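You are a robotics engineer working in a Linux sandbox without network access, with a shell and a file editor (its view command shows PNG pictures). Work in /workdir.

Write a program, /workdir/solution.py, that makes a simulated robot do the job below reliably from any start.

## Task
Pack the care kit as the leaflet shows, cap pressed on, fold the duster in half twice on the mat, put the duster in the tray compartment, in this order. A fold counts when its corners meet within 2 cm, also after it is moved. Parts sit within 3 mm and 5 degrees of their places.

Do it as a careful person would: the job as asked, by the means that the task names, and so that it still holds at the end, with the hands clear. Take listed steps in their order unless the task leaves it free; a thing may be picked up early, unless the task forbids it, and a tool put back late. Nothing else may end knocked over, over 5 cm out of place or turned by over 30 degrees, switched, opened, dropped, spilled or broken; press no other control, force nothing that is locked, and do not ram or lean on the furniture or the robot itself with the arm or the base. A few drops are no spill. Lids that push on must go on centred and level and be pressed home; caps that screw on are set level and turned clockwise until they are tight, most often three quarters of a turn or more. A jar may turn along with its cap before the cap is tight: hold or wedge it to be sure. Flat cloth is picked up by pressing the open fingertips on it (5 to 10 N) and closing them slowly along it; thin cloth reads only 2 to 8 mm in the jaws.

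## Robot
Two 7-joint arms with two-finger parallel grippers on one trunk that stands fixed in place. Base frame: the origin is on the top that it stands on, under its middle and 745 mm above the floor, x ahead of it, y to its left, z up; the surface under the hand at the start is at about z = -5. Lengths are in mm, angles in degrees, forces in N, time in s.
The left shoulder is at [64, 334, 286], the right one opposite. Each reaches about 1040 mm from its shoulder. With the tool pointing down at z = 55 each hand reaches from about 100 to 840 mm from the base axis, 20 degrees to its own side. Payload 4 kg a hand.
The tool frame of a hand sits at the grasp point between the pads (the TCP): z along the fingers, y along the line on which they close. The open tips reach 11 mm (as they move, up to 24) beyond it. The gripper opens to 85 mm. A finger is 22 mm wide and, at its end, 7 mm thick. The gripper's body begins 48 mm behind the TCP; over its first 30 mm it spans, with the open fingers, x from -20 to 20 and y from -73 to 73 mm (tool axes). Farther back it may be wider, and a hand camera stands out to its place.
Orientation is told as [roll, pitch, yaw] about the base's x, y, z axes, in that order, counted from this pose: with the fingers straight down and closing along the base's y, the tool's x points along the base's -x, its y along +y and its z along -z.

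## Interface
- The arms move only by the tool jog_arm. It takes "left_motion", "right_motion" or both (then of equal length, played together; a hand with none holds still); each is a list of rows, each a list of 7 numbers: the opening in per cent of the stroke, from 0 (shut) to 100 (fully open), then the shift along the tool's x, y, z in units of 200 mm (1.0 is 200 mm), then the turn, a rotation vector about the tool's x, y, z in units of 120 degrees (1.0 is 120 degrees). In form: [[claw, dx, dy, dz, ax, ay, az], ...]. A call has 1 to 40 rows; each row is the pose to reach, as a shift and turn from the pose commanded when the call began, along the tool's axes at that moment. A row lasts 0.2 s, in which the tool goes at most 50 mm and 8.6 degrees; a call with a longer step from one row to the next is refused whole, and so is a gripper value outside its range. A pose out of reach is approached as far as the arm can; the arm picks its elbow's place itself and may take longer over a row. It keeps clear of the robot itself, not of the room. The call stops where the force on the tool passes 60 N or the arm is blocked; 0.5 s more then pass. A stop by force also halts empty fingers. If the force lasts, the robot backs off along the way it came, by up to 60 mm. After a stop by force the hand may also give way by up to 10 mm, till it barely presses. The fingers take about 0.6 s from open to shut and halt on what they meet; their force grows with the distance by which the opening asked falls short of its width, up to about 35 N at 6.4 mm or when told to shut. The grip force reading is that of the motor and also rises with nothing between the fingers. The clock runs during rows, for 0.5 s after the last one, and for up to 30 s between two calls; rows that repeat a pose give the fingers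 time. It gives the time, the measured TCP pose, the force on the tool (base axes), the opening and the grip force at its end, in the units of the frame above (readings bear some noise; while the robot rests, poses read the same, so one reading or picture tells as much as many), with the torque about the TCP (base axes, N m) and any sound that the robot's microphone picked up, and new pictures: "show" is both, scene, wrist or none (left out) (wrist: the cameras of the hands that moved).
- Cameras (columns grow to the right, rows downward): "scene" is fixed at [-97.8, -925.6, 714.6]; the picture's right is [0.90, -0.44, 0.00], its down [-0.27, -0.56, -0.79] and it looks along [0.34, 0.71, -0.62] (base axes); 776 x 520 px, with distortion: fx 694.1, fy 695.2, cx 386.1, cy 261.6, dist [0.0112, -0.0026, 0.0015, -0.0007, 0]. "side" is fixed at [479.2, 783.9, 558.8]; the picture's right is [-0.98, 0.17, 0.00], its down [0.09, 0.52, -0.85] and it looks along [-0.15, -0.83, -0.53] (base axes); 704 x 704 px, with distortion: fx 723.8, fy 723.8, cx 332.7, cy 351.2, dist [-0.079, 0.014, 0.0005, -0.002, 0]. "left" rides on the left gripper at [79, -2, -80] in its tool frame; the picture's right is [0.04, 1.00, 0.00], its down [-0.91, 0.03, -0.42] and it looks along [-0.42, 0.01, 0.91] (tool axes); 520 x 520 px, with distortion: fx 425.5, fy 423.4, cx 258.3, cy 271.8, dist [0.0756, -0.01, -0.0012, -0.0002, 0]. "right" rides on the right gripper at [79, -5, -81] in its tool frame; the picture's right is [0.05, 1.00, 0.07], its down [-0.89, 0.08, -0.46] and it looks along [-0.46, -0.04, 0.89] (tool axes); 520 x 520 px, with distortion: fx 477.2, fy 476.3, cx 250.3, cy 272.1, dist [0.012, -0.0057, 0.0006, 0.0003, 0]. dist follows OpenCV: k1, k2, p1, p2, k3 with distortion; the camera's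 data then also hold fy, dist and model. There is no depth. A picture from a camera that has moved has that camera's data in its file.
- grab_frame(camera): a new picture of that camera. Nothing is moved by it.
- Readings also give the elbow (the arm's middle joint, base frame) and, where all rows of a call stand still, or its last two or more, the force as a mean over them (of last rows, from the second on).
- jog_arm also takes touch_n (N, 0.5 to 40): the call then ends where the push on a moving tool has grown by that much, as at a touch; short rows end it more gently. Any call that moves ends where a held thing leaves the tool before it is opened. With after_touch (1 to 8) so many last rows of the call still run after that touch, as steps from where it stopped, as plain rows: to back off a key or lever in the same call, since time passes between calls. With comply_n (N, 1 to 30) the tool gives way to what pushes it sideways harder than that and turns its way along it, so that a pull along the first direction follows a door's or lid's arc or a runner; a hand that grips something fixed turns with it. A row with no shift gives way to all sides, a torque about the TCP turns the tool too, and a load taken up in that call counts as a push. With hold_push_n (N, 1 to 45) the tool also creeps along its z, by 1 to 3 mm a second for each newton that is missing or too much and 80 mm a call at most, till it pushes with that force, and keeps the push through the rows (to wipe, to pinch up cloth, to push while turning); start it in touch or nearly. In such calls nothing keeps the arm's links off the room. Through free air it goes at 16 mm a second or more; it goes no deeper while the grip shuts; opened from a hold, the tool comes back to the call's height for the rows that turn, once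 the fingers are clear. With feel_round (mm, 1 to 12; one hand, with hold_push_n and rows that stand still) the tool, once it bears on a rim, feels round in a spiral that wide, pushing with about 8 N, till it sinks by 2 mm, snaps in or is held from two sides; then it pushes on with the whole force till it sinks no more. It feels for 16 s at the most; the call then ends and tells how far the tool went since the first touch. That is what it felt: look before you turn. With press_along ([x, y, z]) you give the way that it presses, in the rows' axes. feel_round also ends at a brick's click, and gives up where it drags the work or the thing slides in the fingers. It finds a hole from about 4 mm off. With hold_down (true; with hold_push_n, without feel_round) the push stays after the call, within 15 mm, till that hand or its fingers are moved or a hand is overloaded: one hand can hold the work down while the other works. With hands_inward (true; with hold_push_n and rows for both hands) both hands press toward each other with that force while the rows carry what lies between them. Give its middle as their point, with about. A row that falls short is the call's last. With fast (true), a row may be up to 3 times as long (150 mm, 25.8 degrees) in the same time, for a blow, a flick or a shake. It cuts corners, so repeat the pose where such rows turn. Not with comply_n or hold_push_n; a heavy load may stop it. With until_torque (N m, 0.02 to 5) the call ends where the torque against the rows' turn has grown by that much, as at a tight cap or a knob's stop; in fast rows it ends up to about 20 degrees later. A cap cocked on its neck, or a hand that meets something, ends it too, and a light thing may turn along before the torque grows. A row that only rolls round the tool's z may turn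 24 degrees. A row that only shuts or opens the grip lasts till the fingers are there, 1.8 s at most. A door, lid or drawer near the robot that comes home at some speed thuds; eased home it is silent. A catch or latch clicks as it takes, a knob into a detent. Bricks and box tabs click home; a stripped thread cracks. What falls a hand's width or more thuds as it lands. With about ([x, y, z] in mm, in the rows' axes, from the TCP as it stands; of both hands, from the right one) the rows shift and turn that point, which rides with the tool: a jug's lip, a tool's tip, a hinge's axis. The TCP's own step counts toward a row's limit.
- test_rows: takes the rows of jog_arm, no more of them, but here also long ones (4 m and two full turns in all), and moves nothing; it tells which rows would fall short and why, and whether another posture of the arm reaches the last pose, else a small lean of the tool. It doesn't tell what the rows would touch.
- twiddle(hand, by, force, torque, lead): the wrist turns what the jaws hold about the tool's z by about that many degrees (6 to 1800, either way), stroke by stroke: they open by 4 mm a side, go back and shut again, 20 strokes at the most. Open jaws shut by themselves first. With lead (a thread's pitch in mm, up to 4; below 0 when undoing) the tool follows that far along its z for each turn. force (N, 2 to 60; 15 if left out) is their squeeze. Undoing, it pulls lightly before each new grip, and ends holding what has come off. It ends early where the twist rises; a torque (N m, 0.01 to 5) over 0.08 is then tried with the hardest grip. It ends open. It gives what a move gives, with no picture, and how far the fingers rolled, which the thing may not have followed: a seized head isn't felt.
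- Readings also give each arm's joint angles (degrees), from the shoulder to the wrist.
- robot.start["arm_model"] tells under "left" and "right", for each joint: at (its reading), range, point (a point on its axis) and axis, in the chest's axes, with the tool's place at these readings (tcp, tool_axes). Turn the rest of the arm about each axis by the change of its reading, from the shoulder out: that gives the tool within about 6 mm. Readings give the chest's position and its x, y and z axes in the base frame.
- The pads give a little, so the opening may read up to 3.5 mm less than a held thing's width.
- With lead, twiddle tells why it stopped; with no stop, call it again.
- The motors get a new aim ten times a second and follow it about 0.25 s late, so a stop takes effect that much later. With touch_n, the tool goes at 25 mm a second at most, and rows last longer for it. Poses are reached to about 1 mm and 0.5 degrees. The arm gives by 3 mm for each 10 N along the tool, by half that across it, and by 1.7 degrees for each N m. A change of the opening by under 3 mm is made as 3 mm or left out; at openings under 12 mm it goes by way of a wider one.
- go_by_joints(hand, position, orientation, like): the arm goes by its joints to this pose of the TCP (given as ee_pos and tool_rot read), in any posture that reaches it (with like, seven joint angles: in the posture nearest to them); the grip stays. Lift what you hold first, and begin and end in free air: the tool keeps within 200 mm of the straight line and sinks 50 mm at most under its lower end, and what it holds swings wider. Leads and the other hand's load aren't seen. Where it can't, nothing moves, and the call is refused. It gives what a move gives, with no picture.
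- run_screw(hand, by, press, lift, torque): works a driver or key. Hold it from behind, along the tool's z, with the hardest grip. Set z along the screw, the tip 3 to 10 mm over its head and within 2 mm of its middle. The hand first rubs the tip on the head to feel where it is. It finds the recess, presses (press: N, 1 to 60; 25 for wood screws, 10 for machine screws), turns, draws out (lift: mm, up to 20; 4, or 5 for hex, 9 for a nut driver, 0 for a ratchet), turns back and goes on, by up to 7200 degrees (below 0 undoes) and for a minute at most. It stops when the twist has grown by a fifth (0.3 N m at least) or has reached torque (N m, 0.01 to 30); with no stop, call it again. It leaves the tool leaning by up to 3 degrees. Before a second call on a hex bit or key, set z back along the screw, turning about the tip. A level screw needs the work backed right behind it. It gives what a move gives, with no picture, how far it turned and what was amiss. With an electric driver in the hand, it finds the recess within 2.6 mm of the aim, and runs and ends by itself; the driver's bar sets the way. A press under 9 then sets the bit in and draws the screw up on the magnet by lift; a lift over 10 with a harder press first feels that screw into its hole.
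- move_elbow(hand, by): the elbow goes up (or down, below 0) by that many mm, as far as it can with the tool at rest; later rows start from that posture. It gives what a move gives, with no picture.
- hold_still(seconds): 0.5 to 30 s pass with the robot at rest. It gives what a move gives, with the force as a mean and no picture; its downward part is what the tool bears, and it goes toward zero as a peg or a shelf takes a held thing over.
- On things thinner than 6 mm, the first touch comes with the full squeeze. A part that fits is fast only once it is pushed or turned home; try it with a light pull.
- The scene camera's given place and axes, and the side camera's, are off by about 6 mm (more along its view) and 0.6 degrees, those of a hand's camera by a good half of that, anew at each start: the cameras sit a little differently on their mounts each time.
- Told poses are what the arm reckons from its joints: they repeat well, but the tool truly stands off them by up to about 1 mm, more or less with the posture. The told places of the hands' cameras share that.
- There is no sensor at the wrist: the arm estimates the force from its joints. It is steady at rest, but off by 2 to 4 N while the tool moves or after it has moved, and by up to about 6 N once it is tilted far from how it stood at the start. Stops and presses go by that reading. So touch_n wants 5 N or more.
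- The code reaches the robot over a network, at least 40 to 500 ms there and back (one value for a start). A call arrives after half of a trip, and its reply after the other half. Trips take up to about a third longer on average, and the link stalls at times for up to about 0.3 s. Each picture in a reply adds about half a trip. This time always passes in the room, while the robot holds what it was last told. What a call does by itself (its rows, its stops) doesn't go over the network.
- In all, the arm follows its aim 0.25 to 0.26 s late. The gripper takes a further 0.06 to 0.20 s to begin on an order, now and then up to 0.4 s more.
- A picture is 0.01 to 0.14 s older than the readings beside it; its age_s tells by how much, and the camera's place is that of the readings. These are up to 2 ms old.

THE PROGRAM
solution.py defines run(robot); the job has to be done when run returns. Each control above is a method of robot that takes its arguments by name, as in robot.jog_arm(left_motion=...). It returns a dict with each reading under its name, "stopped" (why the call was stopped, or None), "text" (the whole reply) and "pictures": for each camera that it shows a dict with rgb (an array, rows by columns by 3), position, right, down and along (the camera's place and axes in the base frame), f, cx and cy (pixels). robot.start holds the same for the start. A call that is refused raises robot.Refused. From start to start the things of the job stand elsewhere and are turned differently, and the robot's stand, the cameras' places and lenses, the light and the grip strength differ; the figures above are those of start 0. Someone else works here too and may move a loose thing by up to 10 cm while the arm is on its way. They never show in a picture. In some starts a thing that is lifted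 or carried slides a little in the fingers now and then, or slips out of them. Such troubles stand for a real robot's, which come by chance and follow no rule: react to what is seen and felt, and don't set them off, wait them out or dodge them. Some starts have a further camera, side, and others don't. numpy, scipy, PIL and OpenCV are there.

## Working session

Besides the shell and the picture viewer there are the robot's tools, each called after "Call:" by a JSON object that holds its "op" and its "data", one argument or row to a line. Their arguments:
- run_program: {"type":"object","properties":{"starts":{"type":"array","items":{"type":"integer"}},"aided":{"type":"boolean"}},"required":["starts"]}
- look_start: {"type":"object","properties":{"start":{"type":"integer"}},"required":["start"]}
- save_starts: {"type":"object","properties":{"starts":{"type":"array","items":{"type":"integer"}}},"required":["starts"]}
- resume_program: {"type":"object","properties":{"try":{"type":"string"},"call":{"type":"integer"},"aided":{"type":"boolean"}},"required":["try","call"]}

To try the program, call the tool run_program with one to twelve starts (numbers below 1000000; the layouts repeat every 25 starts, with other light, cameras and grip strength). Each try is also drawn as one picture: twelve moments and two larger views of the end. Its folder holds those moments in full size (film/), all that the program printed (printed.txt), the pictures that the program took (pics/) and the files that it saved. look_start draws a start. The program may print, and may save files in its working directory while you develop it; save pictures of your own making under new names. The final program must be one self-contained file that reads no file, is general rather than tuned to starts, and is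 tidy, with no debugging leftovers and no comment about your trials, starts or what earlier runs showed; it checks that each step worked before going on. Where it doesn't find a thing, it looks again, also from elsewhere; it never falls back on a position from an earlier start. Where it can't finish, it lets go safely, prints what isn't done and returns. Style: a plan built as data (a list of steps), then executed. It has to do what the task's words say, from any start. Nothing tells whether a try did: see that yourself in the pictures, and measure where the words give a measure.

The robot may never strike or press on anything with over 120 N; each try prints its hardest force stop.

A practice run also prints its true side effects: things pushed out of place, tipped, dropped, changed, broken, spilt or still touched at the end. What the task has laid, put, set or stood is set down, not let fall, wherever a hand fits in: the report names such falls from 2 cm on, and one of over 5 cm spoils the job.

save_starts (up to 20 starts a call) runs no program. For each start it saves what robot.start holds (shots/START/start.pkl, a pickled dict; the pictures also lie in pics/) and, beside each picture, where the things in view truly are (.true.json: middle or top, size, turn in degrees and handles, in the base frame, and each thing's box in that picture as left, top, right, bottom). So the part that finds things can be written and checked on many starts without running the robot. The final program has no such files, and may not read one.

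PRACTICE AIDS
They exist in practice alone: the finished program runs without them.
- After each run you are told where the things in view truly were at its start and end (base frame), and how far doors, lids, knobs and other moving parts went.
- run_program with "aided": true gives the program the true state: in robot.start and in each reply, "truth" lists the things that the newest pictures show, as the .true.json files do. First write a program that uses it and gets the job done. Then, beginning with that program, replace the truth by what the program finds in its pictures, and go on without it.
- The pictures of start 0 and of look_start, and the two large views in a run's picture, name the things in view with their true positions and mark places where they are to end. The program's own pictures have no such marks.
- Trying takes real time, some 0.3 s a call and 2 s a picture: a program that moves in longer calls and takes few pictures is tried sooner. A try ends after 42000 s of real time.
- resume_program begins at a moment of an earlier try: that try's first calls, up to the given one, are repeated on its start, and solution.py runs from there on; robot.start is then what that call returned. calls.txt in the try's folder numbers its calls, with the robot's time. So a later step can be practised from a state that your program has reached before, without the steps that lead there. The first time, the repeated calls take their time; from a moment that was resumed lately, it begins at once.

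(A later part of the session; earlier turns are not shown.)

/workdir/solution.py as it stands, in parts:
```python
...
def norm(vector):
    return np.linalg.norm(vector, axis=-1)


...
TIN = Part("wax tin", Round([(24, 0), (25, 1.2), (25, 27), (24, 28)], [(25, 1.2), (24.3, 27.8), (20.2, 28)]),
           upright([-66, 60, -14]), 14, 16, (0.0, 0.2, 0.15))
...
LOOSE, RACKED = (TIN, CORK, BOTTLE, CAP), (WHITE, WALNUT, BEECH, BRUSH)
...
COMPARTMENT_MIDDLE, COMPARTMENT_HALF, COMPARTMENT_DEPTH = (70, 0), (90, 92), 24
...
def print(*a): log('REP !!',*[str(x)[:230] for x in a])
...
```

```bash
cd /workdir && for f in $(grep -l "REP > overlap" runs/1[0-3]?_*/log.txt); do echo ${f:5:12} $(grep -E 'REP > (overlap|twice)' $f | awk '/overlap/{printf "ov %s %s lean %s | ",$4,$5,$7} /twice/{printf "%s %s ",$4,(n++<1?$5:"")}'); done; ls runs/132_start425/pics | tr '\n' ' '; grep -n "PIC" runs/132_start425/log.txt | cut -c1-100; grep -n "CROSS_LINE" -B1 -A3 src/d_things.py
```

```text
121_start419 ov 2.3 2.0 lean 10 | 10 [[-1,-2],[-1,1],[2,-6],[7,-3]] 11
121_start420 ov 1.4 1.4 lean 15 | 5 [[0,0],[1,0],[3,-3],[-1,-3]] 6
121_start421 ov -3.6 0.2 lean 25 | 7 [[-2,2],[2,-2],[2,-3],[-1,0]] 11
121_start422 ov 2.3 2.4 lean 25 | 9 [[0,-1],[-1,0],[1,-5],[8,-1]] 12
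121_start423 ov 3.4 2.4 lean 15 | 8 [[-2,-5],[-1,0],[4,-4],[1,-8]] 12
121_start424 ov 3.1 3.2 lean 15 | 6 [[0,0],[3,1],[4,-3],[0,-4]] 8
121_start425 ov -2.5 0.1 lean 20 | 7 [[-1,0],[1,-1],[2,-4],[6,0]] 11
121_start426 ov -2.1 0.9 lean 10 | 5 [[-1,0],[2,-1],[2,-3],[-1,-2]] 12
121_start427 ov -2.5 0.0 lean 5 | 5 [[-1,2],[2,1],[3,0],[0,0]] 10
121_start428 ov -4.1 0.0 lean 15 | 5 [[-1,1],[2,0],[2,-2],[1,-1]] 10
126_start18/ ov -4.2 -0.1 lean 15 | 8 [[0,0],[0,-5],[0,-6],[7,-1]] 9
126_start4/l ov -3.7 0.6 lean 25 | 4 [[0,0],[1,-1],[1,-2],[1,0]] 12
126_start5/l ov 5.5 5.2 lean 5 | 6 [[1,-5],[1,-1],[1,-4],[2,-6]] 8
127_start508 ov 0.6 0.6 lean 10 | 3 [[0,-2],[-1,-1],[0,-4],[0,-3]] 9
127_start533 ov 10.3 2.1 lean 10 | 10 [[1,-6],[0,1],[3,-2],[1,-9]] 8
128_start324 ov -1.7 0.3 lean 15 | 6 [[-2,0],[1,1],[2,-4],[-1,-2]] 11
128_start417 ov 3.7 2.7 lean 15 | 13 [[-4,-10],[-1,-3],[4,-3],[-4,-13]] 11
128_start502 ov 7.7 5.9 lean 5 | 10 [[-4,-4],[-4,0],[3,-2],[2,-8]] 10
128_start529 ov -1.1 1.0 lean 25 | 6 [[0,1],[2,0],[3,-3],[0,-2]] 9
128_start558 ov -2.9 0.4 lean 10 | 6 [[-1,0],[3,-3],[2,-5],[5,-3]] 9
128_start583 ov 2.0 1.9 lean 10 | 6 [[-2,-2],[-1,1],[3,-2],[-1,-5]] 9
130_start605 ov 4.2 3.9 lean 5 | 6 [[2,-3],[0,0],[0,-3],[3,-4]] 10
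132_start4/l ov -3.2 0.8 lean 25 | 5 [[0,1],[4,0],[4,-2],[1,-1]] 11
132_start417 ov 1.3 1.3 lean 15 | 5 [[-2,-4],[0,-2],[1,-5],[-2,-6]] 10
132_start423 ov 4.6 1.3 lean 15 | 11 [[-8,-3],[-5,1],[3,-3],[3,-6]] 11
132_start425 ov -10.1 -3 lean 20 | 21 [[-2,-16],[-2,1],[7,-3],[1,-20]] 20 13
132_start502 ov -1.7 0.6 lean 5 | 5 [[0,1],[2,1],[3,-2],[0,-1]] 11
132_start529 ov 0.6 1.3 lean 25 | 6 [[2,0],[-1,-1],[4,-3],[1,-3]] 6
132_start558 ov -1.0 0.1 lean 10 | 5 [[-1,-2],[3,0],[4,-3],[0,-3]] 11
132_start605 ov 3.9 3.7 lean 5 | 6 [[0,-4],[-1,-1],[2,-2],[1,-6]] 11
000_left.json 000_left.png 000_right.json 000_right.png 000_scene.json 000_scene.png 000_side.json 000_side.png 001_left.json 001_left.png 002_right.json 002_right.png 008_right.json 008_right.png 012_right.json 012_right.png 016_right.json 016_right.png 020_right.json 020_right.png 027_right.json 027_right.png 031_right.json 031_right.png 039_right.json 039_right.png 070_right.json 070_right.png 074_right.json 074_right.png 078_right.json 078_right.png 085_right.json 085_right.png 089_right.json 089_right.png 091_right.json 091_right.png 099_right.json 099_right.png 102_right.json 102_right.png 107_right.json 107_right.png 118_right.json 118_right.png 121_right.json 121_right.png 126_right.json 126_right.png 136_right.json 136_right.png 142_right.json 142_right.png 151_right.json 151_right.png 155_right.json 155_right.png 1:#1 PIC left __init__/__init__/__init__
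2:#2 PIC right __init__/__init__/__init__
7:#6 PIC right cloth_bench/calibrate
10:#9 PIC right cloth_bench/calibrate
13:#12 PIC right cloth_bench/calibrate
16:#15 PIC right cloth_bench/calibrate
24:#20 PIC right fold_first/find_cloth/find_cloth
27:#23 PIC right fold_first/find_cloth/find_cloth
35:#29 PIC right fold_first/check_unmoved
78:#53 PIC right check_strip/find_cloth/find_cloth
81:#56 PIC right check_strip/find_cloth/find_cloth
87:#60 PIC right fold_second/check_unmoved
93:#66 PIC right fold_second/take
97:#69 PIC right fold_second/overlap_seen/overlap_seen
99:#71 PIC right fold_second/lay_off/overlap_seen
108:#78 PIC right square_up/find_square/find_cloth/find_cloth
111:#81 PIC right square_up/find_square/find_cloth/find_cloth
116:#85 PIC right square_up/set_overlap/check_unmoved
126:#95 PIC right square_up/find_square/find_cloth/find_cloth
129:#98 PIC right square_up/find_square/find_cloth/find_cloth
135:#102 PIC right stow/set_overlap/check_unmoved
144:#111 PIC right stow/check_unmoved
150:#117 PIC right stow/take
160:#125 PIC right check_stowed/find_cloth/find_cloth
163:#128 PIC right check_stowed/find_cloth/find_cloth
136-             [(-22, -170), (-22, 22), (158, 22), (158, -170)])
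137:CROSS_LINE = Flat(stripe(-55 * X, 55 * X, 3))
138-SQUARE = Face("duster folded twice", (35, 100), (-35, -100),
139-              [line_outline(0 * X, 100 * X, 6), line_outline(0 * Y, -100 * Y, 6),
140-               stripe((70, 0, 0), (70, -110, 0)), stripe((0, -70, 0), (110, -70, 0))],
```

```bash
cd /workdir && python3 - <<'E'
import cv2,numpy as np
a=[cv2.imread('runs/132_start425/pics/%03d_right.png'%n) for n in (70,78,89,91,99,118)]
cv2.imwrite('v/m.png',cv2.resize(np.vstack([np.hstack(a[:3]),np.hstack(a[3:])]),None,fx=.85,fy=.85))
E
sed -n 86,102p runs/132_start425/log.txt | cut -c1-130
```

```text
#59 t166.1 jog r  [461.4, -128.9, 132.9] [-49.8, 0.2, -171.7] F [0.0, 1.7, 0.3] gap 50.5 0.1 q [-5, 41, -1, 108, -57, 61, 56] 
#60 PIC right fold_second/check_unmoved
#61 t167.4 jog r  [460.8, -128.3, 77.8] [-49.9, 0.0, -172.1] F [-0.2, 1.6, -0.9] gap 50.5 0.0 q [-6, 48, -1, 109, -61, 57, 63] 
#62 t169.2 jog r  [461.4, -128.5, 42.5] [-49.9, 0.1, -171.9] F [0.4, 1.4, -0.6] gap 50.5 0.0 q [-6, 53, -2, 108, -63, 54, 67] 
#63 t171.1 jog r  [455.8, -87.8, 42.1] [-49.9, 0.1, -171.9] F [2.7, 2.2, -2.1] gap 50.5 0.2 q [-3, 53, -5, 110, -67, 51, 67] 
#64 t172.7 jog r  [456.9, -97.3, 35.2] [-50.0, 0.0, -171.9] F [-0.1, 1.1, 0.8] gap 27.9 0.0 q [-4, 54, -5, 109, -66, 51, 68] 
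#65 t175.1 jog r  [456.1, -88.7, 46.5] [-50.0, 0.1, -171.8] F [-0.5, 0.8, -2.4] gap 2.5 5.9 q [-3, 52, -5, 110, -66, 51, 66] 
#66 PIC right fold_second/take
REP > scoop um0.79/104 2.5
#67 t180.8 jog r  [423.4, 130.0, 61.5] [20.2, 0.0, -172.2] F [1.9, 0.9, 1.8] gap 2.5 5.8 q [69, 65, 31, 51, -14, 83, -40] 
#68 t182.6 jog r  [421.0, 150.7, 33.5] [20.2, 0.0, -172.3] F [1.6, -0.4, -0.7] gap 2.5 6.0 q [69, 70, 30, 45, -14, 84, -42] 
#69 PIC right fold_second/overlap_seen/overlap_seen
#70 t184.2 jog r  [419.3, 162.1, 33.9] [20.1, 0.0, -172.3] F [1.9, -0.8, 0.4] gap 2.5 5.9 q [69, 71, 30, 41, -15, 87, -43] 
#71 PIC right fold_second/lay_off/overlap_seen
REP > overlap -10.1 -3 lean 20
#72 t185.8 jog r  [417.9, 170.9, 36.7] [20.1, 0.0, -172.2] F [2.7, 0.8, 1.3] gap 12.7 0.1 q [68, 72, 30, 38, -15, 89, -44] 
#73 t187.3 jog r  [417.2, 178.4, 78.8] [20.1, 0.1, -172.2] F [3.0, 1.6, 0.1] gap 12.7 0.1 q [68, 71, 30, 33, -14, 95, -45] 
```

View /workdir/v/m.png

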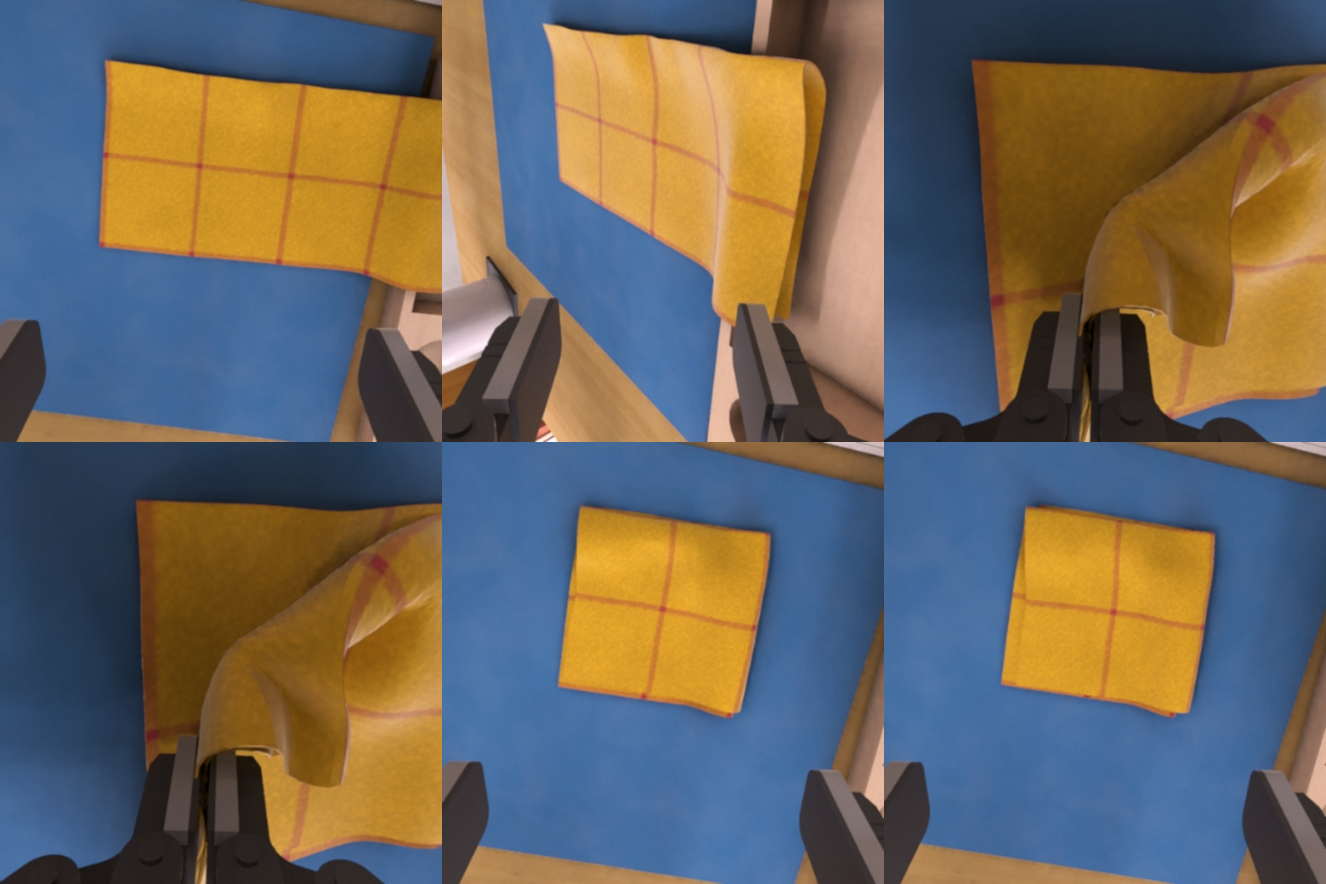

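```bash
cd /workdir && cat src/[a-z]_*.py > solution.py && python3 lint.py x; rm -rf old/src_133; cp -r src old/src_133; wc -l solution.py; grep -nE "open\(|pickle|truth|TRUTH|print\(" solution.py
```

```text
unused {'__doc__', 'run'}
long []
2019 solution.py
2008:            print(f"{step.name}: {trouble}")
2018:            print("Not done:", "; ".join(step.name for step in PLAN[index:]))
```

Call:
{"op": "run_program", "data": {
  "starts": [612,613,614,615,616,617,618,619,620,621,622,623]
}}

```text
start 612: the program ran to its end; ended at 905 s after 512 calls; force stops 0; side effects: none; picture: runs/133_start612/film.png
truly, at the start (base frame, mm): small wax tin middle [677.0, -493.0, 12.0], turned -166.0 degrees; cork block middle [428.0, -532.0, 15.0], turned -44.0 degrees; oil bottle middle [730.0, -245.0, 40.0], turned -137.0 degrees; wax brush middle [602.0, -433.0, 47.0], turned -43.0 degrees; beech wax stick middle [670.0, -360.0, 32.0], turned -43.0 degrees; walnut wax stick middle [636.0, -396.0, 32.0], turned -43.0 degrees; white wax stick middle [568.0, -470.0, 32.0], turned -43.0 degrees; bottle cap middle [778.0, -207.0, 7.0], turned -150.0 degrees; duster middle [266.0, -37.0, 2.0], its own corners [[75.0, -70.0, 2.0], [293.0, -229.0, 2.0], [458.0, -6.0, 2.0], [239.0, 155.0, 2.0]], 99% lying open; mat top [248.0, -6.0, 1.0], turned -43.0 degrees; tray compartment top [532.0, -177.0, 4.0], turned -41.0 degrees; leaflet middle [598.0, 72.0, 131.0], turned -43.0 degrees; wooden tray middle [485.0, -230.0, 13.0], turned -41.0 degrees
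truly, at the end (base frame, mm): small wax tin middle [397.0, -240.0, 28.0], turned -137.0 degrees; cork block middle [451.0, -274.0, 27.0], turned -41.0 degrees; oil bottle middle [495.0, -319.0, 46.0], turned -158.0 degrees; wax brush middle [347.0, -282.0, 49.0], turned -22.0 degrees; beech wax stick middle [382.0, -312.0, 34.0], turned -41.0 degrees; walnut wax stick middle [417.0, -343.0, 34.0], turned -52.0 degrees; white wax stick middle [452.0, -373.0, 34.0], turned -52.0 degrees; bottle cap middle [495.0, -319.0, 85.0], turned -164.0 degrees; duster middle [524.0, -174.0, 7.0], its own corners [[430.0, -178.0, 6.0], [430.0, -176.0, 6.0], [431.0, -177.0, 7.0], [438.0, -182.0, 5.0]], 27% lying open; mat top [248.0, -6.0, 1.0], turned -43.0 degrees; tray compartment top [532.0, -177.0, 4.0], turned -41.0 degrees

start 613: the program ran to its end; ended at 977 s after 508 calls; force stops 0; side effects: none; picture: runs/133_start613/film.png
truly, at the start (base frame, mm): small wax tin middle [505.0, -286.0, 9.0], turned 139.0 degrees; cork block middle [318.0, -450.0, 12.0], turned -162.0 degrees; oil bottle middle [430.0, -429.0, 37.0], turned 116.0 degrees; wax brush middle [215.0, -343.0, 44.0], turned -91.0 degrees; beech wax stick middle [365.0, -344.0, 29.0], turned -91.0 degrees; walnut wax stick middle [265.0, -343.0, 29.0], turned -91.0 degrees; white wax stick middle [315.0, -344.0, 29.0], turned -91.0 degrees; bottle cap middle [592.0, -298.0, 4.0], turned 109.0 degrees; duster middle [338.0, 182.0, -1.0], its own corners [[178.0, 289.0, -1.0], [226.0, 23.0, -1.0], [499.0, 72.0, -1.0], [451.0, 339.0, -1.0]], 99% lying open; mat top [346.0, 206.0, -2.0], turned -91.0 degrees; tray compartment top [408.0, -125.0, 1.0], turned -90.0 degrees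; wooden tray middle [338.0, -125.0, 10.0], turned -90.0 degrees; leaflet middle [637.0, -2.0, 128.0], turned -91.0 degrees
truly, at the end (base frame, mm): small wax tin middle [271.0, -65.0, 25.0], turned -172.0 degrees; cork block middle [282.0, -127.0, 24.0], turned -90.0 degrees; oil bottle middle [277.0, -191.0, 43.0], turned 176.0 degrees; wax brush middle [208.0, -56.0, 46.0], turned -30.0 degrees; beech wax stick middle [208.0, -101.0, 31.0], turned -30.0 degrees; walnut wax stick middle [208.0, -147.0, 31.0], turned -40.0 degrees; white wax stick middle [208.0, -193.0, 31.0], turned -34.0 degrees; bottle cap middle [277.0, -191.0, 82.0], turned 138.0 degrees; duster middle [407.0, -118.0, 4.0], its own corners [[343.0, -49.0, 2.0], [344.0, -49.0, 3.0], [343.0, -49.0, 4.0], [342.0, -60.0, 2.0]], 25% lying open; mat top [346.0, 206.0, -2.0], turned -91.0 degrees; tray compartment top [408.0, -125.0, 1.0], turned -90.0 degrees

start 614: the program ran to its end; ended at 886 s after 502 calls; force stops 0; side effects: none; picture: runs/133_start614/film.png
truly, at the start (base frame, mm): small wax tin middle [377.0, -545.0, 9.0], turned 91.0 degrees; cork block middle [79.0, -551.0, 12.0], turned 15.0 degrees; oil bottle middle [3.0, -605.0, 37.0], turned 145.0 degrees; wax brush middle [262.0, -620.0, 44.0], turned -94.0 degrees; beech wax stick middle [163.0, -614.0, 29.0], turned -94.0 degrees; walnut wax stick middle [212.0, -617.0, 29.0], turned -94.0 degrees; white wax stick middle [312.0, -623.0, 29.0], turned -94.0 degrees; bottle cap middle [387.0, -707.0, 3.0], turned 7.0 degrees; duster middle [315.0, -97.0, -1.0], its own corners [[176.0, 37.0, -2.0], [176.0, -233.0, -2.0], [454.0, -233.0, -2.0], [454.0, 39.0, -2.0]], 99% lying open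; mat top [321.0, -73.0, -2.0], turned -94.0 degrees; tray compartment top [377.0, -400.0, 1.0], turned -96.0 degrees; leaflet middle [602.0, -296.0, 127.0], turned -94.0 degrees
truly, at the end (base frame, mm): small wax tin middle [248.0, -327.0, 25.0], turned 165.0 degrees; cork block middle [252.0, -390.0, 24.0], turned 84.0 degrees; oil bottle middle [241.0, -453.0, 43.0], turned -171.0 degrees; wax brush middle [185.0, -312.0, 46.0], turned -42.0 degrees; beech wax stick middle [181.0, -358.0, 31.0], turned -36.0 degrees; walnut wax stick middle [176.0, -403.0, 31.0], turned 54.0 degrees; white wax stick middle [171.0, -449.0, 31.0], turned -86.0 degrees; bottle cap middle [241.0, -453.0, 81.0], turned 21.0 degrees; duster middle [376.0, -395.0, 4.0], its own corners [[319.0, -323.0, 2.0], [323.0, -319.0, 3.0], [321.0, -320.0, 3.0], [318.0, -328.0, 1.0]], 26% lying open; mat top [321.0, -73.0, -2.0], turned -94.0 degrees; tray compartment top [377.0, -400.0, 1.0], turned -96.0 degrees

start 615: the program ran to its end; ended at 852 s after 472 calls; force stops 0; side effects: none; picture: runs/133_start615/film.png
truly, at the start (base frame, mm): small wax tin middle [273.0, -333.0, 6.0], turned -3.0 degrees; cork block middle [442.0, -377.0, 9.0], turned 138.0 degrees; oil bottle middle [611.0, -395.0, 34.0], turned 23.0 degrees; wax brush middle [394.0, -405.0, 41.0], turned -87.0 degrees; beech wax stick middle [244.0, -413.0, 26.0], turned -87.0 degrees; walnut wax stick middle [344.0, -408.0, 26.0], turned -87.0 degrees; white wax stick middle [294.0, -411.0, 26.0], turned -87.0 degrees; bottle cap middle [86.0, -409.0, 0.0], turned -18.0 degrees; duster middle [336.0, 127.0, -4.0], its own corners [[183.0, 246.0, -5.0], [212.0, -23.0, -5.0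], [488.0, 6.0, -5.0], [460.0, 276.0, -5.0]], 100% lying open; mat top [337.0, 143.0, -5.0], turned -87.0 degrees; tray compartment top [426.0, -170.0, -2.0], turned -87.0 degrees; leaflet middle [641.0, -42.0, 124.0], turned -87.0 degrees; wooden tray middle [356.0, -174.0, 7.0], turned -87.0 degrees
truly, at the end (base frame, mm): small wax tin middle [287.0, -117.0, 22.0], turned -13.0 degrees; cork block middle [301.0, -179.0, 21.0], turned -87.0 degrees; oil bottle middle [299.0, -242.0, 40.0], turned 86.0 degrees; wax brush middle [223.0, -111.0, 43.0], turned -18.0 degrees; beech wax stick middle [225.0, -157.0, 28.0], turned -17.0 degrees; walnut wax stick middle [227.0, -203.0, 28.0], turned -27.0 degrees; white wax stick middle [230.0, -249.0, 28.0], turned -48.0 degrees; bottle cap middle [299.0, -242.0, 78.0], turned 96.0 degrees; duster middle [426.0, -166.0, 1.0], its own corners [[360.0, -99.0, -1.0], [361.0, -98.0, 0.0], [360.0, -100.0, 0.0], [361.0, -105.0, -2.0]], 27% lying open; mat top [337.0, 143.0, -5.0], turned -87.0 degrees; tray compartment top [426.0, -170.0, -2.0], turned -87.0 degrees

start 616: the program ran to its end; ended at 1006 s after 500 calls; force stops 0; side effects: none; picture: runs/133_start616/film.png
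truly, at the start (base frame, mm): small wax tin middle [210.0, -667.0, 11.0], turned 131.0 degrees; cork block middle [379.0, -515.0, 14.0], turned 151.0 degrees; oil bottle middle [508.0, -544.0, 39.0], turned -63.0 degrees; wax brush middle [237.0, -578.0, 46.0], turned -91.0 degrees; beech wax stick middle [337.0, -580.0, 31.0], turned -91.0 degrees; walnut wax stick middle [387.0, -580.0, 31.0], turned -91.0 degrees; white wax stick middle [287.0, -579.0, 31.0], turned -91.0 degrees; bottle cap middle [109.0, -485.0, 5.0], turned 130.0 degrees; duster middle [362.0, -45.0, 1.0], its own corners [[204.0, 66.0, 0.0], [246.0, -201.0, 0.0], [520.0, -158.0, 0.0], [478.0, 110.0, 0.0]], 99% lying open; mat top [368.0, -30.0, 0.0], turned -91.0 degrees; tray compartment top [430.0, -341.0, 3.0], turned -91.0 degrees; leaflet middle [652.0, -207.0, 129.0], turned -92.0 degrees
truly, at the end (base frame, mm): small wax tin middle [294.0, -280.0, 27.0], turned -148.0 degrees; cork block middle [304.0, -343.0, 26.0], turned 89.0 degrees; oil bottle middle [300.0, -406.0, 45.0], turned -94.0 degrees; wax brush middle [232.0, -269.0, 48.0], turned 0.0 degrees; beech wax stick middle [231.0, -316.0, 33.0], turned -51.0 degrees; walnut wax stick middle [231.0, -362.0, 33.0], turned -62.0 degrees; white wax stick middle [230.0, -407.0, 33.0], turned -81.0 degrees; bottle cap middle [300.0, -406.0, 83.0], turned 178.0 degrees; duster middle [434.0, -335.0, 6.0], its own corners [[377.0, -263.0, 4.0], [374.0, -263.0, 6.0], [375.0, -262.0, 6.0], [377.0, -270.0, 3.0]], 27% lying open; mat top [368.0, -30.0, 0.0], turned -91.0 degrees; tray compartment top [430.0, -341.0, 3.0], turned -91.0 degrees

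start 617: the program ran to its end; ended at 1194 s after 606 calls; force stops 0; side effects: none; picture: runs/133_start617/film.png
truly, at the start (base frame, mm): small wax tin middle [362.0, -279.0, 13.0], turned -70.0 degrees; cork block middle [126.0, -159.0, 16.0], turned 98.0 degrees; oil bottle middle [475.0, -290.0, 41.0], turned -133.0 degrees; wax brush middle [373.0, -348.0, 48.0], turned -86.0 degrees; beech wax stick middle [274.0, -355.0, 33.0], turned -86.0 degrees; walnut wax stick middle [423.0, -345.0, 33.0], turned -86.0 degrees; white wax stick middle [324.0, -352.0, 33.0], turned -86.0 degrees; bottle cap middle [318.0, -412.0, 7.0], turned 109.0 degrees; duster middle [370.0, 222.0, 3.0], its own corners [[208.0, 327.0, 2.0], [260.0, 62.0, 2.0], [533.0, 115.0, 2.0], [480.0, 381.0, 2.0]], 99% lying open; mat top [361.0, 202.0, 2.0], turned -86.0 degrees; tray compartment top [451.0, -114.0, 5.0], turned -82.0 degrees; leaflet middle [662.0, 32.0, 131.0], turned -87.0 degrees; wooden tray middle [381.0, -124.0, 14.0], turned -82.0 degrees
truly, at the end (base frame, mm): small wax tin middle [308.0, -74.0, 29.0], turned -76.0 degrees; cork block middle [327.0, -135.0, 28.0], turned 98.0 degrees; oil bottle middle [332.0, -198.0, 47.0], turned -84.0 degrees; wax brush middle [243.0, -75.0, 50.0], turned -122.0 degrees; beech wax stick middle [250.0, -121.0, 35.0], turned -32.0 degrees; walnut wax stick middle [256.0, -166.0, 35.0], turned -31.0 degrees; white wax stick middle [262.0, -211.0, 35.0], turned -52.0 degrees; bottle cap middle [332.0, -198.0, 87.0], turned -164.0 degrees; duster middle [449.0, -106.0, 8.0], its own corners [[377.0, -46.0, 5.0], [378.0, -45.0, 6.0], [378.0, -45.0, 7.0], [378.0, -57.0, 5.0]], 26% lying open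; mat top [361.0, 202.0, 2.0], turned -86.0 degrees; tray compartment top [451.0, -114.0, 5.0], turned -82.0 degrees
pack the wax brush: the right arm was stopped: stopped in row 10 (right hand): the held thing left the tool; the commanded pose is now the measured one
pack the wax brush: the right arm was stopped: stopped in row 4 (right hand): the held thing left the tool; the commanded pose is now the measured one

start 618: the program ran to its end; ended at 1116 s after 499 calls; force stops 0; side effects: none; picture: runs/133_start618/film.png
truly, at the start (base frame, mm): small wax tin middle [519.0, -257.0, 7.0], turned -101.0 degrees; cork block middle [213.0, -293.0, 10.0], turned 66.0 degrees; oil bottle middle [359.0, -273.0, 35.0], turned 131.0 degrees; wax brush middle [185.0, -344.0, 42.0], turned -88.0 degrees; beech wax stick middle [335.0, -340.0, 27.0], turned -88.0 degrees; walnut wax stick middle [235.0, -343.0, 27.0], turned -88.0 degrees; white wax stick middle [285.0, -341.0, 27.0], turned -88.0 degrees; bottle cap middle [392.0, -395.0, 2.0], turned 71.0 degrees; duster middle [309.0, 195.0, -3.0], its own corners [[151.0, 307.0, -3.0], [192.0, 40.0, -3.0], [466.0, 82.0, -3.0], [425.0, 350.0, -3.0]], 99% lying open; mat top [294.0, 209.0, -4.0], turned -88.0 degrees; tray compartment top [376.0, -118.0, -1.0], turned -95.0 degrees; leaflet middle [594.0, 13.0, 126.0], turned -88.0 degrees
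truly, at the end (base frame, mm): small wax tin middle [245.0, -47.0, 23.0], turned 15.0 degrees; cork block middle [250.0, -111.0, 22.0], turned 86.0 degrees; oil bottle middle [242.0, -173.0, 41.0], turned 168.0 degrees; wax brush middle [181.0, -34.0, 44.0], turned -15.0 degrees; beech wax stick middle [178.0, -80.0, 29.0], turned -12.0 degrees; walnut wax stick middle [175.0, -125.0, 29.0], turned -14.0 degrees; white wax stick middle [171.0, -171.0, 29.0], turned -55.0 degrees; bottle cap middle [242.0, -173.0, 81.0], turned 124.0 degrees; duster middle [374.0, -111.0, 2.0], its own corners [[317.0, -38.0, 0.0], [316.0, -37.0, 1.0], [316.0, -38.0, 2.0], [316.0, -46.0, 0.0]], 27% lying open; mat top [294.0, 209.0, -4.0], turned -88.0 degrees; tray compartment top [376.0, -118.0, -1.0], turned -94.0 degrees

start 619: the program ran to its end; ended at 951 s after 494 calls; force stops 0; side effects: none; picture: runs/133_start619/film.png
truly, at the start (base frame, mm): small wax tin middle [415.0, -424.0, 5.0], turned 115.0 degrees; cork block middle [595.0, -327.0, 8.0], turned -140.0 degrees; oil bottle middle [173.0, -186.0, 33.0], turned -149.0 degrees; wax brush middle [275.0, -368.0, 40.0], turned -87.0 degrees; beech wax stick middle [425.0, -359.0, 25.0], turned -87.0 degrees; walnut wax stick middle [325.0, -365.0, 25.0], turned -87.0 degrees; white wax stick middle [375.0, -362.0, 25.0], turned -87.0 degrees; bottle cap middle [131.0, -292.0, 0.0], turned 50.0 degrees; duster middle [356.0, 206.0, -4.0], its own corners [[195.0, 313.0, -5.0], [244.0, 47.0, -5.0], [517.0, 96.0, -5.0], [469.0, 363.0, -5.0]], 99% lying open; mat top [366.0, 188.0, -6.0], turned -87.0 degrees; tray compartment top [460.0, -106.0, -3.0], turned -86.0 degrees; leaflet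 middle [669.0, -17.0, 124.0], turned -87.0 degrees; wooden tray middle [390.0, -112.0, 6.0], turned -86.0 degrees
truly, at the end (base frame, mm): small wax tin middle [320.0, -56.0, 21.0], turned -144.0 degrees; cork block middle [335.0, -119.0, 20.0], turned -86.0 degrees; oil bottle middle [335.0, -182.0, 39.0], turned -144.0 degrees; wax brush middle [255.0, -53.0, 42.0], turned -25.0 degrees; beech wax stick middle [259.0, -99.0, 27.0], turned -35.0 degrees; walnut wax stick middle [263.0, -145.0, 27.0], turned -36.0 degrees; white wax stick middle [266.0, -190.0, 27.0], turned -46.0 degrees; bottle cap middle [335.0, -182.0, 78.0], turned 74.0 degrees; duster middle [458.0, -102.0, 0.0], its own corners [[389.0, -44.0, -1.0], [387.0, -39.0, 0.0], [390.0, -38.0, 1.0], [389.0, -48.0, -2.0]], 25% lying open; mat top [366.0, 188.0, -6.0], turned -87.0 degrees; tray compartment top [460.0, -106.0, -3.0], turned -86.0 degrees

start 620: the program ran to its end; ended at 996 s after 568 calls; force stops 0; side effects: none; picture: runs/133_start620/film.png
truly, at the start (base frame, mm): small wax tin middle [272.0, -472.0, 4.0], turned -143.0 degrees; cork block middle [405.0, -263.0, 7.0], turned -45.0 degrees; oil bottle middle [399.0, -445.0, 32.0], turned -25.0 degrees; wax brush middle [376.0, -353.0, 39.0], turned -84.0 degrees; beech wax stick middle [425.0, -348.0, 24.0], turned -84.0 degrees; walnut wax stick middle [326.0, -358.0, 24.0], turned -84.0 degrees; white wax stick middle [276.0, -363.0, 24.0], turned -84.0 degrees; bottle cap middle [543.0, -299.0, -1.0], turned -84.0 degrees; duster middle [355.0, 232.0, -5.0], its own corners [[191.0, 334.0, -6.0], [248.0, 70.0, -6.0], [520.0, 128.0, -6.0], [463.0, 393.0, -6.0]], 99% lying open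; mat top [347.0, 197.0, -7.0], turned -84.0 degrees; tray compartment top [452.0, -106.0, -4.0], turned -79.0 degrees; leaflet middle [659.0, 22.0, 123.0], turned -84.0 degrees; wooden tray middle [383.0, -119.0, 5.0], turned -79.0 degrees
truly, at the end (base frame, mm): small wax tin middle [307.0, -71.0, 20.0], turned -70.0 degrees; cork block middle [328.0, -133.0, 19.0], turned 101.0 degrees; oil bottle middle [337.0, -195.0, 38.0], turned 56.0 degrees; wax brush middle [243.0, -76.0, 41.0], turned -18.0 degrees; beech wax stick middle [252.0, -120.0, 26.0], turned -32.0 degrees; walnut wax stick middle [259.0, -165.0, 26.0], turned -30.0 degrees; white wax stick middle [269.0, -210.0, 26.0], turned -49.0 degrees; bottle cap middle [337.0, -195.0, 77.0], turned -53.0 degrees; duster middle [452.0, -100.0, -1.0], its own corners [[380.0, -42.0, -3.0], [381.0, -39.0, -2.0], [382.0, -39.0, -1.0], [380.0, -49.0, -3.0]], 26% lying open; mat top [347.0, 197.0, -7.0], turned -84.0 degrees; tray compartment top [452.0, -106.0, -4.0], turned -79.0 degrees
pack the beech wax stick: the right arm was stopped: stopped in row 5 (right hand): the held thing left the tool; the commanded pose is now the measured one

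start 621: the program ran to its end; ended at 1170 s after 595 calls; force stops 0; side effects: none; picture: runs/133_start621/film.png
truly, at the start (base frame, mm): small wax tin middle [402.0, -576.0, 9.0], turned -110.0 degrees; cork block middle [722.0, -370.0, 12.0], turned -97.0 degrees; oil bottle middle [710.0, -221.0, 37.0], turned -122.0 degrees; wax brush middle [594.0, -456.0, 44.0], turned -45.0 degrees; beech wax stick middle [664.0, -385.0, 29.0], turned -45.0 degrees; walnut wax stick middle [629.0, -420.0, 29.0], turned -45.0 degrees; white wax stick middle [559.0, -491.0, 29.0], turned -45.0 degrees; bottle cap middle [683.0, -489.0, 3.0], turned -124.0 degrees; duster middle [285.0, -27.0, -1.0], its own corners [[93.0, -50.0, -2.0], [303.0, -220.0, -2.0], [478.0, -5.0, -2.0], [267.0, 166.0, -2.0]], 100% lying open; mat top [254.0, -17.0, -2.0], turned -45.0 degrees; tray compartment top [520.0, -190.0, 1.0], turned -45.0 degrees; leaflet middle [599.0, 54.0, 128.0], turned -44.0 degrees; wooden tray middle [470.0, -239.0, 10.0], turned -45.0 degrees
truly, at the end (base frame, mm): small wax tin middle [381.0, -242.0, 25.0], turned -65.0 degrees; cork block middle [433.0, -281.0, 24.0], turned 134.0 degrees; oil bottle middle [474.0, -328.0, 43.0], turned -147.0 degrees; wax brush middle [329.0, -281.0, 46.0], turned -29.0 degrees; beech wax stick middle [361.0, -314.0, 31.0], turned -35.0 degrees; walnut wax stick middle [394.0, -347.0, 31.0], turned -79.0 degrees; white wax stick middle [426.0, -380.0, 31.0], turned -56.0 degrees; bottle cap middle [474.0, -328.0, 82.0], turned -102.0 degrees; duster middle [517.0, -187.0, 4.0], its own corners [[425.0, -182.0, 2.0], [424.0, -182.0, 4.0], [423.0, -182.0, 5.0], [428.0, -185.0, 1.0]],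 26% lying open; mat top [254.0, -17.0, -2.0], turned -45.0 degrees; tray compartment top [520.0, -190.0, 1.0], turned -45.0 degrees
pack the wax tin: the right arm was stopped: stopped in row 5 (right hand): the held thing left the tool; the commanded pose is now the measured one
pack the walnut wax stick: the right arm was stopped: stopped in row 1 (right hand): the held thing left the tool; the commanded pose is now the measured one

start 622: the program ran to its end; ended at 904 s after 512 calls; force stops 0; side effects: none; picture: runs/133_start622/film.png
truly, at the start (base frame, mm): small wax tin middle [257.0, -474.0, 6.0], turned 94.0 degrees; cork block middle [161.0, -447.0, 9.0], turned -70.0 degrees; oil bottle middle [505.0, -412.0, 34.0], turned -172.0 degrees; wax brush middle [407.0, -394.0, 41.0], turned -84.0 degrees; beech wax stick middle [308.0, -405.0, 26.0], turned -84.0 degrees; walnut wax stick middle [358.0, -400.0, 26.0], turned -84.0 degrees; white wax stick middle [258.0, -411.0, 26.0], turned -84.0 degrees; bottle cap middle [509.0, -340.0, 1.0], turned 48.0 degrees; duster middle [331.0, 184.0, -4.0], its own corners [[165.0, 284.0, -4.0], [226.0, 20.0, -4.0], [496.0, 82.0, -4.0], [436.0, 346.0, -4.0]], 99% lying open; mat top [322.0, 149.0, -5.0], turned -84.0 degrees; tray compartment top [425.0, -150.0, -2.0], turned -79.0 degrees; wooden tray middle [357.0, -163.0, 7.0], turned -79.0 degrees; leaflet middle [637.0, -22.0, 125.0], turned -84.0 degrees
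truly, at the end (base frame, mm): small wax tin middle [280.0, -117.0, 22.0], turned -165.0 degrees; cork block middle [302.0, -177.0, 21.0], turned 102.0 degrees; oil bottle middle [311.0, -240.0, 40.0], turned -100.0 degrees; wax brush middle [216.0, -121.0, 43.0], turned -9.0 degrees; beech wax stick middle [224.0, -166.0, 28.0], turned -18.0 degrees; walnut wax stick middle [234.0, -211.0, 28.0], turned -48.0 degrees; white wax stick middle [243.0, -257.0, 28.0], turned -38.0 degrees; bottle cap middle [311.0, -240.0, 80.0], turned 69.0 degrees; duster middle [423.0, -149.0, 1.0], its own corners [[347.0, -96.0, 0.0], [349.0, -93.0, 0.0], [348.0, -96.0, 1.0], [347.0, -101.0, -1.0]], 27% lying open; mat top [322.0, 149.0, -5.0], turned -84.0 degrees; tray compartment top [425.0, -150.0, -2.0], turned -79.0 degrees

start 623: the program ran to its end; ended at 1112 s after 602 calls; force stops 0; side effects: none; picture: runs/133_start623/film.png
truly, at the start (base frame, mm): small wax tin middle [323.0, -269.0, 5.0], turned -74.0 degrees; cork block middle [478.0, -354.0, 8.0], turned -57.0 degrees; oil bottle middle [193.0, -392.0, 33.0], turned -46.0 degrees; wax brush middle [233.0, -327.0, 40.0], turned -94.0 degrees; beech wax stick middle [283.0, -330.0, 25.0], turned -94.0 degrees; walnut wax stick middle [184.0, -324.0, 25.0], turned -94.0 degrees; white wax stick middle [333.0, -334.0, 25.0], turned -94.0 degrees; bottle cap middle [95.0, -235.0, -1.0], turned -36.0 degrees; duster middle [355.0, 242.0, -5.0], its own corners [[211.0, 371.0, -6.0], [221.0, 101.0, -6.0], [499.0, 111.0, -6.0], [488.0, 382.0, -6.0]], 99% lying open; mat top [343.0, 217.0, -6.0], turned -94.0 degrees; tray compartment top [394.0, -112.0, -3.0], turned -88.0 degrees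; leaflet middle [623.0, -6.0, 123.0], turned -94.0 degrees; wooden tray middle [324.0, -115.0, 6.0], turned -88.0 degrees
truly, at the end (base frame, mm): small wax tin middle [255.0, -58.0, 21.0], turned -89.0 degrees; cork block middle [268.0, -121.0, 20.0], turned 92.0 degrees; oil bottle middle [266.0, -184.0, 39.0], turned 41.0 degrees; wax brush middle [191.0, -52.0, 42.0], turned -28.0 degrees; beech wax stick middle [193.0, -97.0, 27.0], turned -9.0 degrees; walnut wax stick middle [195.0, -143.0, 27.0], turned -48.0 degrees; white wax stick middle [196.0, -190.0, 27.0], turned -47.0 degrees; bottle cap middle [266.0, -184.0, 77.0], turned -84.0 degrees; duster middle [396.0, -106.0, 0.0], its own corners [[333.0, -39.0, -2.0], [330.0, -36.0, -1.0], [333.0, -36.0, 0.0], [333.0, -45.0, -3.0]], 27% lying open; mat top [343.0, 217.0, -6.0], turned -94.0 degrees; tray compartment top [394.0, -113.0, -3.0], turned -88.0 degrees
pack the wax tin: the right arm was stopped: stopped in row 6 (right hand): the held thing left the tool; the commanded pose is now the measured one
```

```bash
cd /workdir && python3 - <<'E'
import numpy as np, cv2, glob
from solution import *
D={612:((532,-177,4),[(397,-240,28),(451,-274,27),(495,-319,46),(347,-282,49),(382,-312,34),(417,-343,34),(452,-373,34),(495,-319,85)],[(430,-178),(430,-176),(431,-177),(438,-182)]),
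613:((408,-125,1),[(271,-65,25),(282,-127,24),(277,-191,43),(208,-56,46),(208,-101,31),(208,-147,31),(208,-193,31),(277,-191,82)],[(343,-49),(344,-49),(343,-49),(342,-60)]),
614:((377,-400,1),[(248,-327,25),(252,-390,24),(241,-453,43),(185,-312,46),(181,-358,31),(176,-403,31),(171,-449,31),(241,-453,81)],[(319,-323),(323,-319),(321,-320),(318,-328)]),
615:((426,-170,-2),[(287,-117,22),(301,-179,21),(299,-242,40),(223,-111,43),(225,-157,28),(227,-203,28),(230,-249,28),(299,-242,78)],[(360,-99),(361,-98),(360,-100),(361,-105)]),
616:((430,-341,3),[(294,-280,27),(304,-343,26),(300,-406,45),(232,-269,48),(231,-316,33),(231,-362,33),(230,-407,33),(300,-406,83)],[(377,-263),(374,-263),(375,-262),(377,-270)]),
617:((451,-114,5),[(308,-74,29),(327,-135,28),(332,-198,47),(243,-75,50),(250,-121,35),(256,-166,35),(262,-211,35),(332,-198,87)],[(377,-46),(378,-45),(378,-45),(378,-57)]),
618:((376,-118,-1),[(245,-47,23),(250,-111,22),(242,-173,41),(181,-34,44),(178,-80,29),(175,-125,29),(171,-171,29),(242,-173,81)],[(317,-38),(316,-37),(316,-38),(316,-46)]),
619:((460,-106,-3),[(320,-56,21),(335,-119,20),(335,-182,39),(255,-53,42),(259,-99,27),(263,-145,27),(266,-190,27),(335,-182,78)],[(389,-44),(387,-39),(390,-38),(389,-48)]),
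620:((452,-106,-4),[(307,-71,20),(328,-133,19),(337,-195,38),(243,-76,41),(252,-120,26),(259,-165,26),(269,-210,26),(337,-195,77)],[(380,-42),(381,-39),(382,-39),(380,-49)]),
621:((520,-190,1),[(381,-242,25),(433,-281,24),(474,-328,43),(329,-281,46),(361,-314,31),(394,-347,31),(426,-380,31),(474,-328,82)],[(425,-182),(424,-182),(423,-182),(428,-185)]),
622:((425,-150,-2),[(280,-117,22),(302,-177,21),(311,-240,40),(216,-121,43),(224,-166,28),(234,-211,28),(243,-257,28),(311,-240,80)],[(347,-96),(349,-93),(348,-96),(347,-101)]),
623:((394,-113,-3),[(255,-58,21),(268,-121,20),(266,-184,39),(191,-52,42),(193,-97,27),(195,-143,27),(196,-190,27),(266,-184,77)],[(333,-39),(330,-36),(333,-36),(333,-45)])}
N={p.name:p for p in LOOSE+RACKED}
order=[TIN]+[N[n] for n in ('cork block','oil bottle','wax brush','beech wax stick','walnut wax stick','white wax stick','bottle cap')]
M=np.array([p.seat.at[:2] for p in order]+[COMPARTMENT_MIDDLE])
for s,(c,P,C) in D.items():
    Q=np.array(P+[c],float); A=M-M.mean(0); B=Q[:,:2]-Q[:,:2].mean(0); U,_,V=np.linalg.svd(A.T@B)
    C=np.array(C); print(s,'worst xy %.1f'%norm(A@U@V-B).max(),'z',(Q[:-1,2]-c[2]).astype(int),'corners',round(norm(C[:,None]-C).max()))
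ims=[]
for s in D:
    im=cv2.imread(sorted(glob.glob(f'runs/133_start{s}/film/11_*'))[0]); im=cv2.resize(im[20:380,70:570],None,fx=.8,fy=.8); cv2.putText(im,str(s),(5,22),0,.8,(255,255,255),2); ims.append(im)
cv2.imwrite('v/m.png',np.vstack([np.hstack(ims[i:i+4]) for i in (0,4,8)]))
E
cmp solution.py runs/133_start612/solution.py && echo same file
```

```text
612 worst xy 0.8 z [24 23 42 45 30 30 30 81] corners 10
613 worst xy 1.0 z [24 23 42 45 30 30 30 81] corners 11
614 worst xy 0.8 z [24 23 42 45 30 30 30 80] corners 10
615 worst xy 0.8 z [24 23 42 45 30 30 30 80] corners 7
616 worst xy 1.3 z [24 23 42 45 30 30 30 80] corners 8
617 worst xy 1.0 z [24 23 42 45 30 30 30 82] corners 12
618 worst xy 0.8 z [24 23 42 45 30 30 30 82] corners 9
619 worst xy 0.8 z [24 23 42 45 30 30 30 81] corners 10
620 worst xy 1.2 z [24 23 42 45 30 30 30 81] corners 10
621 worst xy 0.7 z [24 23 42 45 30 30 30 81] corners 6
622 worst xy 0.7 z [24 23 42 45 30 30 30 82] corners 8
623 worst xy 0.7 z [24 23 42 45 30 30 30 80] corners 9
same file
```

View /workdir/v/m.png

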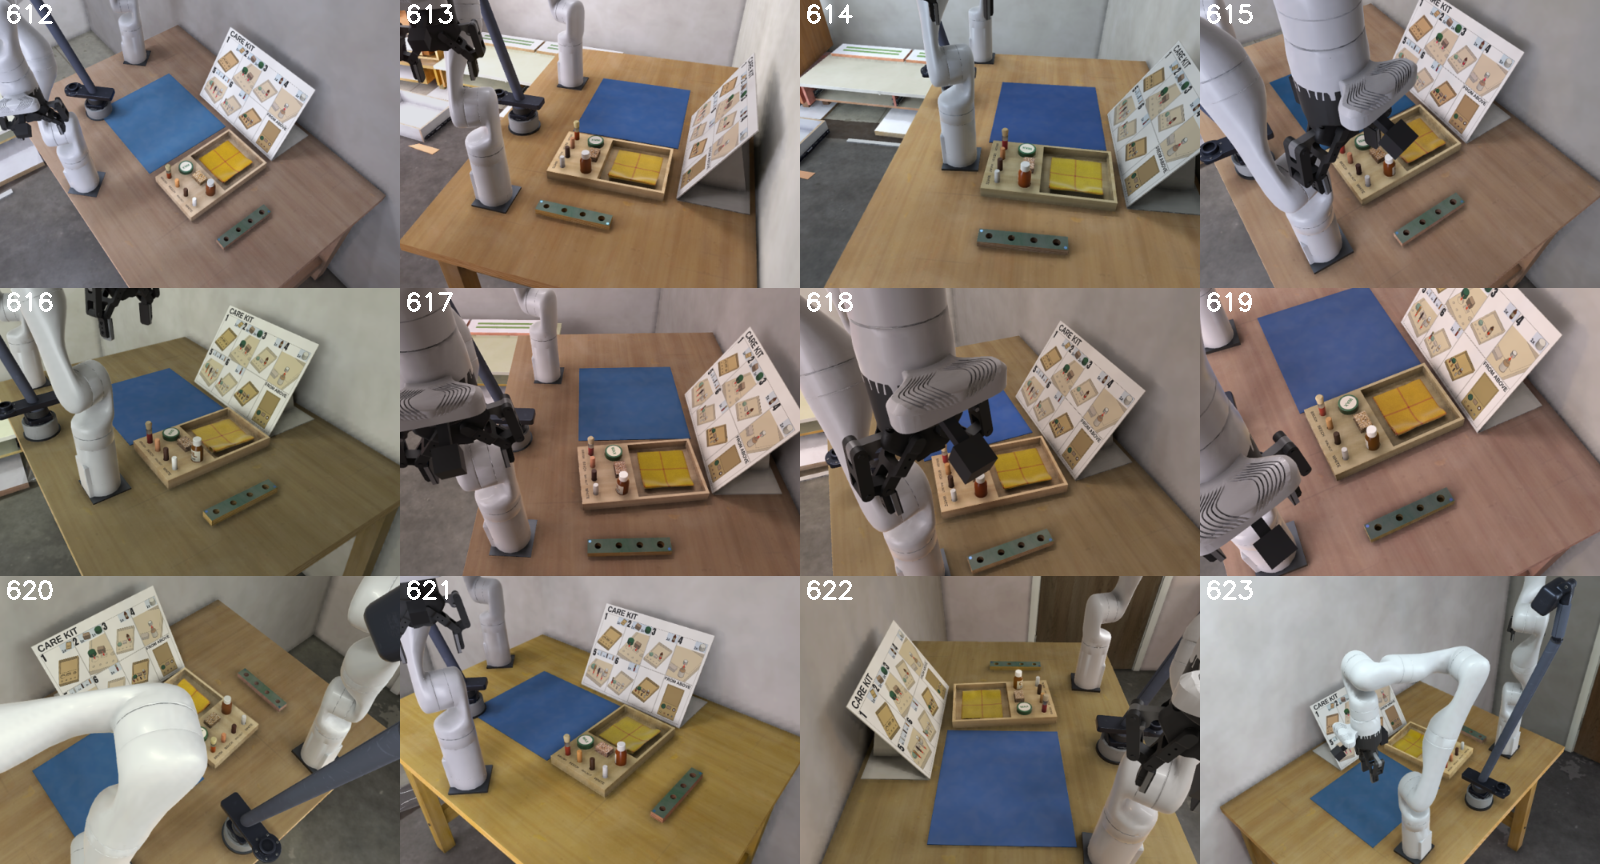

